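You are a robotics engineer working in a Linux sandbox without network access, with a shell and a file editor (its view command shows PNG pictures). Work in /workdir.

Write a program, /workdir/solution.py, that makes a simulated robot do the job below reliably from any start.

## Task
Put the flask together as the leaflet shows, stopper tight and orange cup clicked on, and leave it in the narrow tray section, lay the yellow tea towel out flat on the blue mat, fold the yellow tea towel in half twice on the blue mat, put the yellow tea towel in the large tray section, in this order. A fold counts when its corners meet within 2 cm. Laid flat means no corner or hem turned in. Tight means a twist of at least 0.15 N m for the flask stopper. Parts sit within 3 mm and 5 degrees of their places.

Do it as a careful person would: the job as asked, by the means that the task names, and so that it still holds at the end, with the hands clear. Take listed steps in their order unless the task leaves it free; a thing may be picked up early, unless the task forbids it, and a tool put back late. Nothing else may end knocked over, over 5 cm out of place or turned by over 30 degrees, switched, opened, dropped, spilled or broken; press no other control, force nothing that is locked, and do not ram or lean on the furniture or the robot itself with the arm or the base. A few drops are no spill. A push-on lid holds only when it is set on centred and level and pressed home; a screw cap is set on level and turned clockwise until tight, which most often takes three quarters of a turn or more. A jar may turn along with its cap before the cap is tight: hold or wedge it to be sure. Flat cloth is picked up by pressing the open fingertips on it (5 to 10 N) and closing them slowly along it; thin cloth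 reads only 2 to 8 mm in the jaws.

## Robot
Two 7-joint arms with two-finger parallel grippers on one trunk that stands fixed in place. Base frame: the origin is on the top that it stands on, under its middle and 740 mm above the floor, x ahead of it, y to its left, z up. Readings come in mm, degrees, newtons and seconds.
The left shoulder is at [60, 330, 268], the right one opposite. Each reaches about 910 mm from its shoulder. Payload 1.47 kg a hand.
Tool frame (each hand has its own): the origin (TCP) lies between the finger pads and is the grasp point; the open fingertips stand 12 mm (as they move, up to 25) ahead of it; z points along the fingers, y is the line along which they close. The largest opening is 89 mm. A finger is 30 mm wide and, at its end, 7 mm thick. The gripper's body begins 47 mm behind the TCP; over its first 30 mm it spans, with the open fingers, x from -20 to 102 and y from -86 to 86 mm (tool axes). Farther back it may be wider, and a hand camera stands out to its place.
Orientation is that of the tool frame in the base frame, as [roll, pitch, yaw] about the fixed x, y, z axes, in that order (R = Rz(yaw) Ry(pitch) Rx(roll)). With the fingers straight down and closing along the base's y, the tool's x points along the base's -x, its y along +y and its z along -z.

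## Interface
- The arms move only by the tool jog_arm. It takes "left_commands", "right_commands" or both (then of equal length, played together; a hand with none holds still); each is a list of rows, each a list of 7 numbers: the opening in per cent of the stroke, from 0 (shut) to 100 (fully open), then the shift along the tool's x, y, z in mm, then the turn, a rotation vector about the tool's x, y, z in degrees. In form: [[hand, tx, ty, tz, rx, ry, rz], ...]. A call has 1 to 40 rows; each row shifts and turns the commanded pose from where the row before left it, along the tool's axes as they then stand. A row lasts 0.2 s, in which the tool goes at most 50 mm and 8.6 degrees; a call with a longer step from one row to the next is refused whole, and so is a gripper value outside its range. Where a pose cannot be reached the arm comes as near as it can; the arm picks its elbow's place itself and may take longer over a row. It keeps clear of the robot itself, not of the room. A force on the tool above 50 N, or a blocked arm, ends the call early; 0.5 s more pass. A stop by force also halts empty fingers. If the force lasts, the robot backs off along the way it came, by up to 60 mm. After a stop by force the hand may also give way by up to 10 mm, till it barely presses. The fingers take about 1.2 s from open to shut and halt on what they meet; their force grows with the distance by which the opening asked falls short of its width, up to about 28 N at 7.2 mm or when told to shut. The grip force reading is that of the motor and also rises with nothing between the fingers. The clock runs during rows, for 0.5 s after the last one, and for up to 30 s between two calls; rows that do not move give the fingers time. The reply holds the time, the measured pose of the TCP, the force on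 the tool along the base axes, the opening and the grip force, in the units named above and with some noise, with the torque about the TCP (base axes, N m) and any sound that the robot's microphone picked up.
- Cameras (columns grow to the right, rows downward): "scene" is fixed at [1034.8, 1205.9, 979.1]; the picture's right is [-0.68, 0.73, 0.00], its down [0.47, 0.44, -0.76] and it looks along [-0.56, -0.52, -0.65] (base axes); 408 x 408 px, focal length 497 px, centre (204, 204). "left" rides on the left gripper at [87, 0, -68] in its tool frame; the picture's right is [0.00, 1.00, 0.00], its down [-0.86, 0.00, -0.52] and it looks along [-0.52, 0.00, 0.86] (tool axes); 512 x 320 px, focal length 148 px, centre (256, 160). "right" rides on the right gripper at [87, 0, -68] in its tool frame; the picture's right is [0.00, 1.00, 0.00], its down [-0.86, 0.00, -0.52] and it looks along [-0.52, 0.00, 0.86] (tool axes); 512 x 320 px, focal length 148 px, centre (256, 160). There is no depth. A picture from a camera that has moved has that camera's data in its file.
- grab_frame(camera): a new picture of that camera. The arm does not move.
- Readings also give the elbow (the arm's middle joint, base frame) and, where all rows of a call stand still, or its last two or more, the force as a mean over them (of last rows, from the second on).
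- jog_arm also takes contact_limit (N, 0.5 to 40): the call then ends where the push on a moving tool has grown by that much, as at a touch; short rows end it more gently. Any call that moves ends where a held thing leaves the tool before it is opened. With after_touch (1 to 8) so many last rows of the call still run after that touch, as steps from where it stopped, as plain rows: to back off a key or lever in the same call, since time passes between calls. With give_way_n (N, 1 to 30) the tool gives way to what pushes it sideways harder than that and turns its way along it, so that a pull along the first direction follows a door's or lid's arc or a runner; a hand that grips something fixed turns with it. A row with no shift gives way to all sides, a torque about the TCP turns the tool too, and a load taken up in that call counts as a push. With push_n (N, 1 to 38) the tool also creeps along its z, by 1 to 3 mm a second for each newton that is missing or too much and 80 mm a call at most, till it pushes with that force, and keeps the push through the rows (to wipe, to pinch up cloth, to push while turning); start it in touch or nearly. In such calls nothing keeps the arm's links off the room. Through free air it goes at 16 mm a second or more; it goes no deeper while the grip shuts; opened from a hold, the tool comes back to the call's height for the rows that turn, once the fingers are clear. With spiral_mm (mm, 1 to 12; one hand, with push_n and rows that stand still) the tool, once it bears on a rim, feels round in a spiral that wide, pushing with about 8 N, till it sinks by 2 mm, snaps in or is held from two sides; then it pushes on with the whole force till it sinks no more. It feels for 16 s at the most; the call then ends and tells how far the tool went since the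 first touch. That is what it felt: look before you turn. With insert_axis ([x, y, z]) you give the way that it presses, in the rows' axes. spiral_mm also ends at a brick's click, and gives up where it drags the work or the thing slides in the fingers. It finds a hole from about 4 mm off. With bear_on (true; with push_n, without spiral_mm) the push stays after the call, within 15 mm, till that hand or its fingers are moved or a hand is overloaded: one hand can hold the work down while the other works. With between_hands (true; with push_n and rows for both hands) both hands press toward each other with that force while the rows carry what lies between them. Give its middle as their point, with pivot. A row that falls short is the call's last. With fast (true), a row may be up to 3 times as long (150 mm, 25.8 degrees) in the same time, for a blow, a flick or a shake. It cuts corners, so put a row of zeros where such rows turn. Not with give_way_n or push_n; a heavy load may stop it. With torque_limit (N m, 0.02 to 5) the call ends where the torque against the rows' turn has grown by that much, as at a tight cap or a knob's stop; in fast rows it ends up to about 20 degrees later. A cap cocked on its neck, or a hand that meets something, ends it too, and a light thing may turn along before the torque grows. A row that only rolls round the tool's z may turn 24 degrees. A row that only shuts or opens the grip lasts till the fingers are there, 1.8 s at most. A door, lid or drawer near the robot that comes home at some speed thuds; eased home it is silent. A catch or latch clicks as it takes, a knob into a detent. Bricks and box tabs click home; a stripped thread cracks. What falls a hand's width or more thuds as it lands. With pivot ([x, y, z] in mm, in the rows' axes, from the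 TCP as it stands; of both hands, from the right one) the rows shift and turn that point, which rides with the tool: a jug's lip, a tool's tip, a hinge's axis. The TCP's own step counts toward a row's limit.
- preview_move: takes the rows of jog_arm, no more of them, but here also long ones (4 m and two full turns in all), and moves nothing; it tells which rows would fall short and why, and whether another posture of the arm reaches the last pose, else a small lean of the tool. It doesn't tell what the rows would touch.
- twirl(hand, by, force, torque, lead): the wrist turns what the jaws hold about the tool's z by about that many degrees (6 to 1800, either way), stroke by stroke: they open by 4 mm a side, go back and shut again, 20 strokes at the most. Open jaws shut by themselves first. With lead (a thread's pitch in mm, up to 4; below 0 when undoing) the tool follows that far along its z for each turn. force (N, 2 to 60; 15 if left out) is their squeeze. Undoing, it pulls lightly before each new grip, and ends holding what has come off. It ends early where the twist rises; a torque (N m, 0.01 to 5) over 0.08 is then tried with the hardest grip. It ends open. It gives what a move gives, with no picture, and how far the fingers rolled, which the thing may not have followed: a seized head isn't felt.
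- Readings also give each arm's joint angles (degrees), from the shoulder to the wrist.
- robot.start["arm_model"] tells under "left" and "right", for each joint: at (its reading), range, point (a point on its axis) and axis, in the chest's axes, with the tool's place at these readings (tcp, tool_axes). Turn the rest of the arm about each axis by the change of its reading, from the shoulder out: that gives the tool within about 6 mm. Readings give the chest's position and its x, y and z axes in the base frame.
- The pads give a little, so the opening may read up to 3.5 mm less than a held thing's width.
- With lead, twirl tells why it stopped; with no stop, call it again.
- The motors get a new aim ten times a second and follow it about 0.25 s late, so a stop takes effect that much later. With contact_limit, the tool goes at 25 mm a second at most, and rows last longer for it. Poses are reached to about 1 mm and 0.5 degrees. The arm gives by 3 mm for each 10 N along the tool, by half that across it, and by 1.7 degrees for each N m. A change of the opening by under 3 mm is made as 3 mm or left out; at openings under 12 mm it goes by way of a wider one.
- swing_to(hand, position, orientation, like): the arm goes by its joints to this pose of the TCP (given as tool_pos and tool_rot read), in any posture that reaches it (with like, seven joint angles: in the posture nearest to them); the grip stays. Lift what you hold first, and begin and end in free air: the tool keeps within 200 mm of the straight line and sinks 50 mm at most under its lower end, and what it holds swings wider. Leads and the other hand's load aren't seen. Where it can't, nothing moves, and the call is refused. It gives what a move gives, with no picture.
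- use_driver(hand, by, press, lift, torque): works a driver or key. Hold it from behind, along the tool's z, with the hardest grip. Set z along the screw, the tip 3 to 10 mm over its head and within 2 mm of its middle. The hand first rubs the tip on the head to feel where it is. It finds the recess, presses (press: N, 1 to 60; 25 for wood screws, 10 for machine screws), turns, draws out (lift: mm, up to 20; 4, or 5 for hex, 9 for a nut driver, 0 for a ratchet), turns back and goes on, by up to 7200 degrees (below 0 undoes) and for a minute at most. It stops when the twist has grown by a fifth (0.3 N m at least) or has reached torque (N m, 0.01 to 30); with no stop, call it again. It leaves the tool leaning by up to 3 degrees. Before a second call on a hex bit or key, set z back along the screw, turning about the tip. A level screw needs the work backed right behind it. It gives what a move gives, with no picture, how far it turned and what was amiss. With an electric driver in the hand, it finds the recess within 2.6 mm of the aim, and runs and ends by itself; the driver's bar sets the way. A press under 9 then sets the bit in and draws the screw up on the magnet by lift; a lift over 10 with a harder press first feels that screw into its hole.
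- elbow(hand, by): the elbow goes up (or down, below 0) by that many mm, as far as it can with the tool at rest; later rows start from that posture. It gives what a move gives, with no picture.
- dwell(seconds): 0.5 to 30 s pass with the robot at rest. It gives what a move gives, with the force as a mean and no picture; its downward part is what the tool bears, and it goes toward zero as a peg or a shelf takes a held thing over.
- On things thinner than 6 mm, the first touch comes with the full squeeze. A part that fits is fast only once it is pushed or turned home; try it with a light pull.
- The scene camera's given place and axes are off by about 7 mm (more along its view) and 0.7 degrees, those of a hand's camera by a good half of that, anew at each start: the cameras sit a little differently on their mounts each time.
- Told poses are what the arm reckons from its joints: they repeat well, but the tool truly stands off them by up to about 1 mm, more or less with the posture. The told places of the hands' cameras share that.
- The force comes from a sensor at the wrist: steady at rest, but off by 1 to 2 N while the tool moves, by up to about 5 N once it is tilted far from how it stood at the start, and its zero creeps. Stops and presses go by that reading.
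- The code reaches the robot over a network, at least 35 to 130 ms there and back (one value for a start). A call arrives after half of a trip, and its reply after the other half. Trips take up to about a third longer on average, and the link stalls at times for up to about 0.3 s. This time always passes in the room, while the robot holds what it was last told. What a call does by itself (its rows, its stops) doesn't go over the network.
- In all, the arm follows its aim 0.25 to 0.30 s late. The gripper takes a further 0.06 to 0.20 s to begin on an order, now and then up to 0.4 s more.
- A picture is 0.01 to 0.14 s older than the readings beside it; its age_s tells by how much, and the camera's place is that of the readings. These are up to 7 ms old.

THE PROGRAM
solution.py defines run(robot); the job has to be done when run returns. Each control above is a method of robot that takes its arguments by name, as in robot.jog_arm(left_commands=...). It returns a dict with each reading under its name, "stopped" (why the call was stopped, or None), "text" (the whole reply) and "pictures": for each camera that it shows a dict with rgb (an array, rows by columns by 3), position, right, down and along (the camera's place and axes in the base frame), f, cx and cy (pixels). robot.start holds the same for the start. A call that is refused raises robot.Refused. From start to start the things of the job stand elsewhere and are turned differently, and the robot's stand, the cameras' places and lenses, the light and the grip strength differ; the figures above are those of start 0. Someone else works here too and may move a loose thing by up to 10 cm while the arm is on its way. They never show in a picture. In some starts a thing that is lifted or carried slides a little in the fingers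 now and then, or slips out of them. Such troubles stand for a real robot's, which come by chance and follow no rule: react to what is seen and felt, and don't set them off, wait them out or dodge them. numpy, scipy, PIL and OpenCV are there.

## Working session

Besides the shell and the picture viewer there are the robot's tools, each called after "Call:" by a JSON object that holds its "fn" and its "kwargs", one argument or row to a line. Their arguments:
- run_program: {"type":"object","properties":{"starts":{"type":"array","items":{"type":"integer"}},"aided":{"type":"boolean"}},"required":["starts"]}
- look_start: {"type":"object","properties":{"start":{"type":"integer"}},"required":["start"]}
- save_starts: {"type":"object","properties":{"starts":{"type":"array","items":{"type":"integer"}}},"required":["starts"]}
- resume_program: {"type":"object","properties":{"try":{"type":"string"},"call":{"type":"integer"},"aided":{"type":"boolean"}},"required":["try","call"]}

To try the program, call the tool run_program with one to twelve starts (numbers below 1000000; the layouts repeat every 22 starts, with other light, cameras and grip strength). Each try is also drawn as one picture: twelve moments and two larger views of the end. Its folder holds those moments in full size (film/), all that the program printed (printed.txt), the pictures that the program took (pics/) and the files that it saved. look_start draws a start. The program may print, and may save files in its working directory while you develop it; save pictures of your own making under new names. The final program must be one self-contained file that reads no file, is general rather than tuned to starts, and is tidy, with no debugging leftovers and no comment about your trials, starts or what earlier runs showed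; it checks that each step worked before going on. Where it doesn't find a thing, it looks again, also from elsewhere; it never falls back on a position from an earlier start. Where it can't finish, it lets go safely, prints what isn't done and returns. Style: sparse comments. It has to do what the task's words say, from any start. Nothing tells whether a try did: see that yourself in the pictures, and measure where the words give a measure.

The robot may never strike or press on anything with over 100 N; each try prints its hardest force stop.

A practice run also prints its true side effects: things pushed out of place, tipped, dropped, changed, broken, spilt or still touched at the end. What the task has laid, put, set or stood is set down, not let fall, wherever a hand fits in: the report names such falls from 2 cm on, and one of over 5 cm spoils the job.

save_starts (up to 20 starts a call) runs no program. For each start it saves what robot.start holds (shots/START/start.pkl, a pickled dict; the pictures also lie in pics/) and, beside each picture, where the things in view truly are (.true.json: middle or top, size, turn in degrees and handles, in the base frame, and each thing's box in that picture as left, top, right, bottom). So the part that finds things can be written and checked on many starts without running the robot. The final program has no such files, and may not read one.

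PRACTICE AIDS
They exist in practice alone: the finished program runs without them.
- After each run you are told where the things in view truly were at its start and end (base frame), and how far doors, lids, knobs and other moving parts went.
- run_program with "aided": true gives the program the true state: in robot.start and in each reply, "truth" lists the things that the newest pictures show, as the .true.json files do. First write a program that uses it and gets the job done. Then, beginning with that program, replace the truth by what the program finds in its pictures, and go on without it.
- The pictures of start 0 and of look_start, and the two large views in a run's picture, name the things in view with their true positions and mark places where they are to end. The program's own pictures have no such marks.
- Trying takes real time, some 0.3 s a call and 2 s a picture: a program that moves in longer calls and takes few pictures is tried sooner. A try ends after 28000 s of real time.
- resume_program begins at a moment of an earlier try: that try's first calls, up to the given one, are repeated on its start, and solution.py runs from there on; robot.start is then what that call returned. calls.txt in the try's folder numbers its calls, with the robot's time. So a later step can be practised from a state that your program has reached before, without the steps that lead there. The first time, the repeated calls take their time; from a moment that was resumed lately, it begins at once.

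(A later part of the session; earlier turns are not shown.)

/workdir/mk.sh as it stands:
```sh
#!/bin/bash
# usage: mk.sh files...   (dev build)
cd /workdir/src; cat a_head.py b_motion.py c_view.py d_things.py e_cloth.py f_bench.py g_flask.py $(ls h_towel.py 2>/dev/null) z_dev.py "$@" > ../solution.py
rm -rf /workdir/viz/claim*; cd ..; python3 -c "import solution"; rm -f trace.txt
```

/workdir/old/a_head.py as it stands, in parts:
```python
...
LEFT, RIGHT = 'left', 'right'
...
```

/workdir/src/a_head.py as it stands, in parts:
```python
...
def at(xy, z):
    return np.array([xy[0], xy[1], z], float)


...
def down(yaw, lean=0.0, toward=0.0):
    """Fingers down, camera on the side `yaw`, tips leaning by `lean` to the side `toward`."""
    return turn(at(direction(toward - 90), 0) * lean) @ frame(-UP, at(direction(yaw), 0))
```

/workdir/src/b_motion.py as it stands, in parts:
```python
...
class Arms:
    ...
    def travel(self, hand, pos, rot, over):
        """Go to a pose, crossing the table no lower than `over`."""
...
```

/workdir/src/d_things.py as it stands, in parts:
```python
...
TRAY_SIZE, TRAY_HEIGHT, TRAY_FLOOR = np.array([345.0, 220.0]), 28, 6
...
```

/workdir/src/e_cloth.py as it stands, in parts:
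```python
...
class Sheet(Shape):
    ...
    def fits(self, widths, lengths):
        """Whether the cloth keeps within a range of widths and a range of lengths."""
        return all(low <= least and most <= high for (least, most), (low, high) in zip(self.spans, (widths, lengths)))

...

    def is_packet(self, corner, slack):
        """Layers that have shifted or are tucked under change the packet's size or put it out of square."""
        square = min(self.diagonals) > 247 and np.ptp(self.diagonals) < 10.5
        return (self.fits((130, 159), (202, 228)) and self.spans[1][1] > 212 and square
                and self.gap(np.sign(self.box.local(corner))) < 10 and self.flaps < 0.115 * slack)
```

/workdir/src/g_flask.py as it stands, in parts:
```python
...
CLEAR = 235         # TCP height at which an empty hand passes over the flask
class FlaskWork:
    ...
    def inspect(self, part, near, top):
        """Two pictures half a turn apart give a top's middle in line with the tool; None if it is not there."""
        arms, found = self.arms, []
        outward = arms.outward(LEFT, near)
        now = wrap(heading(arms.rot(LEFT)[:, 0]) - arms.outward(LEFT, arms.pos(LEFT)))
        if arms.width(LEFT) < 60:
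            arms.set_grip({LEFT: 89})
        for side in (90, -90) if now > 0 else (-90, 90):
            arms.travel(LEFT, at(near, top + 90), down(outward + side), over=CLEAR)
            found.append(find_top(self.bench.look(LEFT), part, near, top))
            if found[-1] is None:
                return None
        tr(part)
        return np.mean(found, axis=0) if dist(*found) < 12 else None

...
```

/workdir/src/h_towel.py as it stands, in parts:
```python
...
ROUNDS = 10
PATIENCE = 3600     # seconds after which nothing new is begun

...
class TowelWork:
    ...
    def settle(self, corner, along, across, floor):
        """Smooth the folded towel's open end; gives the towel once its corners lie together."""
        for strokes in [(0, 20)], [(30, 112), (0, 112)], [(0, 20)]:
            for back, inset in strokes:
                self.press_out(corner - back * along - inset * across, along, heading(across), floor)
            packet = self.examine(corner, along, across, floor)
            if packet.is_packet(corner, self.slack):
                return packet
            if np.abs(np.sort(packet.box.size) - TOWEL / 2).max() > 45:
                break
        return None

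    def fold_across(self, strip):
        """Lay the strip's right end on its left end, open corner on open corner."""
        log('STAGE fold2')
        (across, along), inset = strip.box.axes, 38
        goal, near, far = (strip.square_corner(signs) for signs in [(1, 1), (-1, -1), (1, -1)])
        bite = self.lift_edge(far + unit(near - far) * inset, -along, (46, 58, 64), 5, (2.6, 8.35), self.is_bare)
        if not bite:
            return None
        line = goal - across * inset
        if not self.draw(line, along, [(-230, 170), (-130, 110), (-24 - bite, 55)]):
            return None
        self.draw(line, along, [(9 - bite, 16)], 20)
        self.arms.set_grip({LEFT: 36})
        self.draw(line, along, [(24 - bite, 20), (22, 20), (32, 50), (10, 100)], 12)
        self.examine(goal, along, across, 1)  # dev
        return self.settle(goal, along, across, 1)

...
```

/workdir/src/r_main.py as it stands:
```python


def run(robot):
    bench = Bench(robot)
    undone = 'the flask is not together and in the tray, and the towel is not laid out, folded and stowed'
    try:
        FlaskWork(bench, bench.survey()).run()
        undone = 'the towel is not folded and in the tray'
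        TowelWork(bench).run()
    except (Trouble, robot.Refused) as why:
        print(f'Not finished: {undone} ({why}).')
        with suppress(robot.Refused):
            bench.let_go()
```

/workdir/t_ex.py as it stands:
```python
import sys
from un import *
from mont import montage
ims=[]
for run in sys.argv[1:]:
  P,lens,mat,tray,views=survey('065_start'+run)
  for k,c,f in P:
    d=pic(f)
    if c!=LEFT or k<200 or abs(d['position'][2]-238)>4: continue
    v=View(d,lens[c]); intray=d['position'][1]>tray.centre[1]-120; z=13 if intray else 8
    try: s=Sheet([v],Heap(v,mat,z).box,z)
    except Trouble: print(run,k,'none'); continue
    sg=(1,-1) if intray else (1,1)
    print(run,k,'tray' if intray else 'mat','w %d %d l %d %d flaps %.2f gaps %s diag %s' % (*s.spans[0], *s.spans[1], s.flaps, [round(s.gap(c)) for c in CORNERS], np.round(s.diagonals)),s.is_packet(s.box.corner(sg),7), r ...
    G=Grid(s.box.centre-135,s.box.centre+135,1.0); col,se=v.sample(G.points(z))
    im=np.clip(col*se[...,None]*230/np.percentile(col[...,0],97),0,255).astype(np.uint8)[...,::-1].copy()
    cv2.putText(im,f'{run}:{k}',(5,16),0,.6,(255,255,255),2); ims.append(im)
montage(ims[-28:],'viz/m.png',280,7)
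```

View /workdir/viz/m.png

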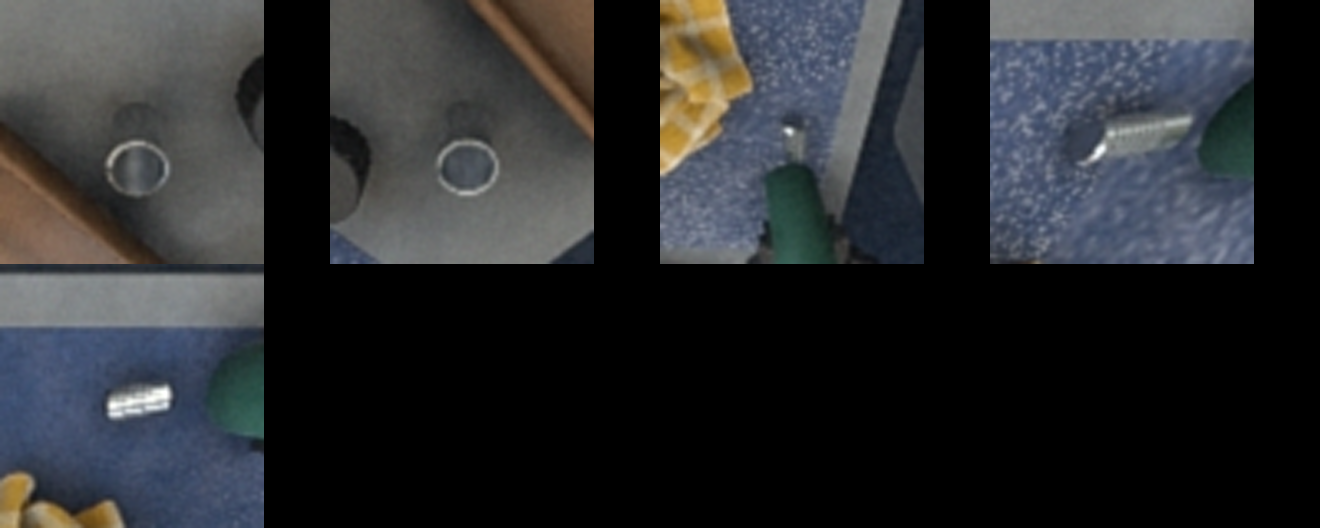

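View /workdir/runs/065_start127/film.png

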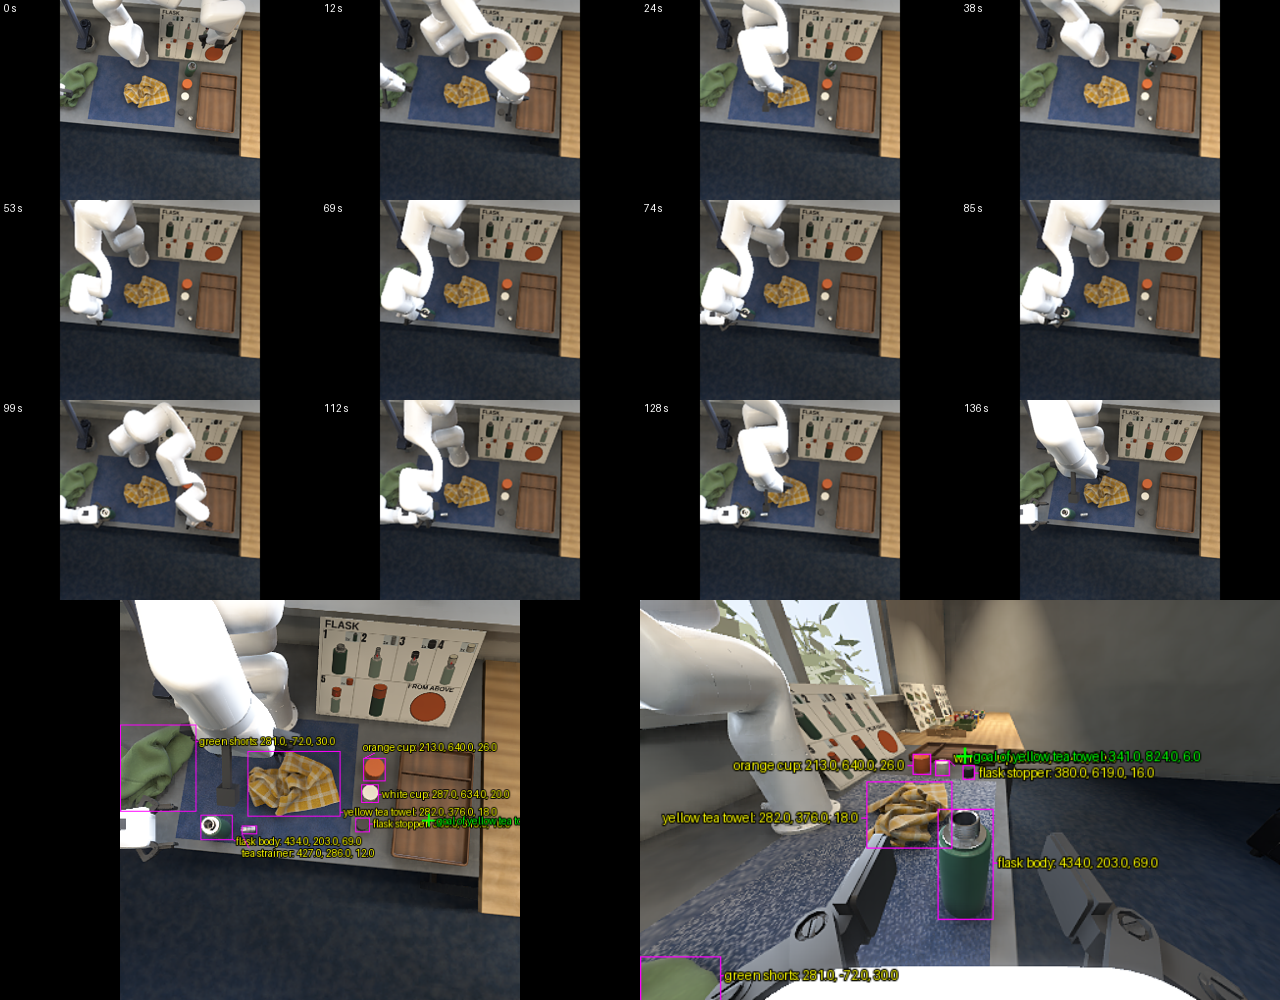

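```bash
cd /workdir; python3 - <<'E'
def sub(f,a,b):
    s=open(f).read(); assert s.count(a)==1,(f,a); open(f,'w').write(s.replace(a,b))
sub('src/e_cloth.py','''    def is_packet(self, corner, slack):
''','''    def is_packet(self, corner, slack, give):
''')
sub('src/e_cloth.py','''        return (self.fits((130, 159), (202, 228)) and self.spans[1][1] > 212 and square
''','''        return (self.fits((130, 159 + give), (202 - 4 * give, 228 + give)) and self.spans[1][1] > 212 and square
''')
sub('src/h_towel.py','''        for strokes in [(0, 20)], [(30, 112), (0, 112)], [(0, 20)]:
''','''        give = 3.5 * (floor == TRAY_FLOOR)      # an end that rides up the tray's wall looks larger
        for strokes in [(0, 20)], [(30, 112), (0, 112)], [(0, 20)]:
''')
sub('src/h_towel.py','packet.is_packet(corner, self.slack)','packet.is_packet(corner, self.slack, give)')
sub('src/h_towel.py','line = goal - across * inset\n','line = goal - across * (inset - 2)\n')
sub('src/h_towel.py','PATIENCE = 3600 ','PATIENCE = 2000 ')
sub('src/g_flask.py','''            arms.travel(LEFT, at(near, top + 90), down(outward + side), over=CLEAR)
''','''            try:
                arms.travel(LEFT, at(near, top + 90), down(outward + side), over=CLEAR)
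            except Trouble:
                return None
''')
E
./mk.sh r_main.py; python3 mock.py ft 2>&1 | tail -5; rm -f trace.txt; python3 fin.py; sed -i 's/(sg),7)/(sg),7,3.5*intray)/' t_ex.py; python3 t_ex.py 117 118 119 120 122 123 124 128
```

```text
  unreachable 2 ('left', array([386., 389., 120.])) ('left', array([386., 389., 120.])) ['stow', 'lift_edge', 'draw']
False
calls 515
note unfold [411.00087451 740.96      ]
note unfold [353.04 736.96]
1627 lines
117 829 mat w 144 152 l 217 221 flaps 0.21 gaps [0, -1, 1, 1] diag [260. 262.] True 
117 836 mat w 142 152 l 217 220 flaps 0.21 gaps [1, -1, 2, 1] diag [259. 262.] True 
117 872 tray w 146 152 l 214 219 flaps 0.27 gaps [2, -1, 4, 0] diag [258. 258.] True -6
118 515 mat w 146 154 l 216 222 flaps 0.23 gaps [3, -2, 1, 4] diag [256. 264.] True 
118 523 mat w 146 154 l 215 222 flaps 0.27 gaps [3, -3, 1, 4] diag [256. 264.] True 
118 566 tray w 146 154 l 215 219 flaps 0.23 gaps [2, 1, 3, 0] diag [259. 258.] True -9
119 412 mat w 148 151 l 219 224 flaps 0.27 gaps [1, 1, 0, -1] diag [264. 263.] True 
119 419 mat w 147 152 l 220 223 flaps 0.28 gaps [0, 1, 0, -1] diag [264. 264.] True 
119 454 tray w 149 158 l 208 219 flaps 0.25 gaps [6, -2, 3, 1] diag [255. 262.] True -12
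120 422 mat w 145 150 l 216 221 flaps 0.31 gaps [4, -3, 2, 3] diag [255. 263.] True 
120 429 mat w 145 150 l 216 220 flaps 0.31 gaps [4, -4, 2, 4] diag [254. 264.] True 
120 464 tray w 148 154 l 218 220 flaps 0.26 gaps [2, 1, 2, 2] diag [259. 260.] True -13
122 374 mat w 145 150 l 217 221 flaps 0.26 gaps [3, 0, 1, 2] diag [258. 261.] True 
122 381 mat w 144 150 l 218 221 flaps 0.23 gaps [2, 0, 1, 2] diag [257. 261.] True 
122 416 tray w 147 151 l 212 219 flaps 0.22 gaps [2, 0, 2, 3] diag [257. 258.] True -10
123 391 mat w 146 151 l 221 224 flaps 0.28 gaps [0, -2, 2, 3] diag [261. 265.] True 
123 398 mat w 146 150 l 221 224 flaps 0.30 gaps [1, -2, 1, 4] diag [260. 266.] True 
123 435 tray w 149 153 l 217 224 flaps 0.25 gaps [4, 0, 1, -1] diag [262. 263.] True -5
124 393 mat w 147 154 l 190 225 flaps 0.64 gaps [-1, -4, 0, -8] diag [265. 259.] False 
124 412 mat w 146 154 l 222 225 flaps 0.35 gaps [-1, 4, 1, 4] diag [263. 264.] True 
124 419 mat w 146 154 l 222 225 flaps 0.42 gaps [-1, 4, 0, 3] diag [266. 265.] True 
124 455 tray w 147 155 l 201 219 flaps 0.26 gaps [5, 2, 1, 3] diag [249. 257.] True -7
124 473 tray w 147 153 l 204 222 flaps 0.25 gaps [4, -1, 1, 3] diag [252. 261.] True -10
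128 435 mat w 146 151 l 218 221 flaps 0.26 gaps [1, -3, 2, 2] diag [259. 263.] True 
128 443 mat w 146 152 l 219 221 flaps 0.26 gaps [1, -3, 2, 2] diag [259. 264.] True 
128 478 tray w 148 153 l 218 223 flaps 0.39 gaps [3, -2, 1, 4] diag [259. 265.] True -8
```

View /workdir/viz/m.png

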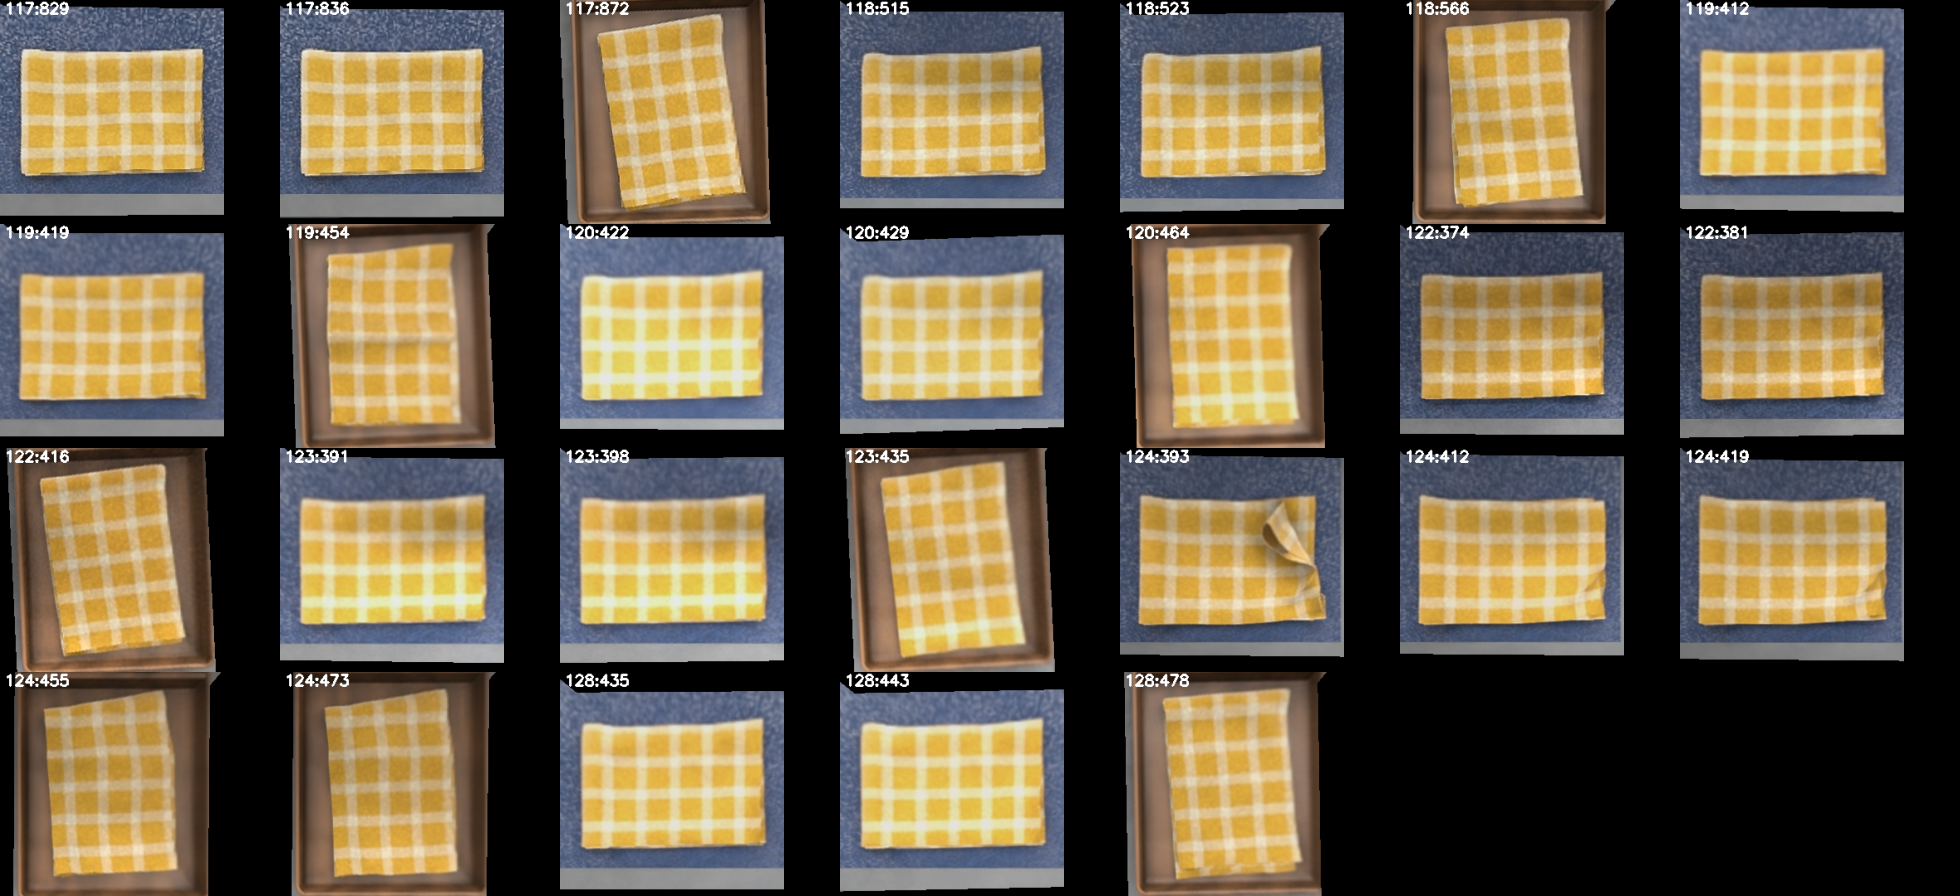

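```bash
cd /workdir; python3 - <<'E'
def sub(f,a,b):
    s=open(f).read(); assert s.count(a)==1,(f,a); open(f,'w').write(s.replace(a,b))
sub('src/h_towel.py','''        give = 3.5 * (floor == TRAY_FLOOR)      # an end that rides up the tray's wall looks larger
        for strokes in [(0, 20)], [(30, 112), (0, 112)], [(0, 20)]:
''','''        for attempt, strokes in enumerate([[(0, 20)], [(30, 112), (0, 112)], [(0, 20)]]):
''')
sub('src/h_towel.py','''            if packet.is_packet(corner, self.slack, give):
''','''            give = 1.75 * attempt * (floor == TRAY_FLOOR)       # an end that rides up the tray's wall looks larger
            if packet.is_packet(corner, self.slack, give):
''')
E
./mk.sh r_main.py; python3 mock.py ft 2>&1 | tail -4; rm -f trace.txt; python3 fin.py; cp solution.py old/final_v2.py; diff old/final_v1.py solution.py
```

```text
False
calls 515
note unfold [411.00087451 740.96      ]
note unfold [353.04 736.96]
1627 lines
417c417,419
<     counts, warm, red = np.histogram2d(*np.concatenate(tints).T, bins=60, range=[(-0.3, 0.3)] * 2)
---
>     tints = np.concatenate(tints)
>     tints = tints[tints[:, 0] > np.percentile(tints[:, 0], 25)]     # the bluest are the mat's
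>     counts, warm, red = np.histogram2d(*tints.T, bins=60, range=[(-0.3, 0.3)] * 2)
802c804
<     def is_packet(self, corner, slack):
---
>     def is_packet(self, corner, slack, give):
805c807
<         return (self.fits((130, 159), (202, 228)) and self.spans[1][1] > 212 and square
---
>         return (self.fits((130, 159 + give), (202 - 4 * give, 228 + give)) and self.spans[1][1] > 212 and square
922c924,927
<             arms.travel(LEFT, at(near, top + 90), down(outward + side), over=CLEAR)
---
>             try:
>                 arms.travel(LEFT, at(near, top + 90), down(outward + side), over=CLEAR)
>             except Trouble:
>                 return None
1131c1136
< PATIENCE = 3600     # seconds after which nothing new is begun
---
> PATIENCE = 2000     # seconds after which nothing new is begun
1526c1531
<         for strokes in [(0, 20)], [(30, 112), (0, 112)], [(0, 20)]:
---
>         for attempt, strokes in enumerate([[(0, 20)], [(30, 112), (0, 112)], [(0, 20)]]):
1530c1535,1536
<             if packet.is_packet(corner, self.slack):
---
>             give = 1.75 * attempt * (floor == TRAY_FLOOR)       # an end that rides up the tray's wall looks larger
>             if packet.is_packet(corner, self.slack, give):
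1543c1549
<         line = goal - across * inset
---
>         line = goal - across * (inset - 2)
```

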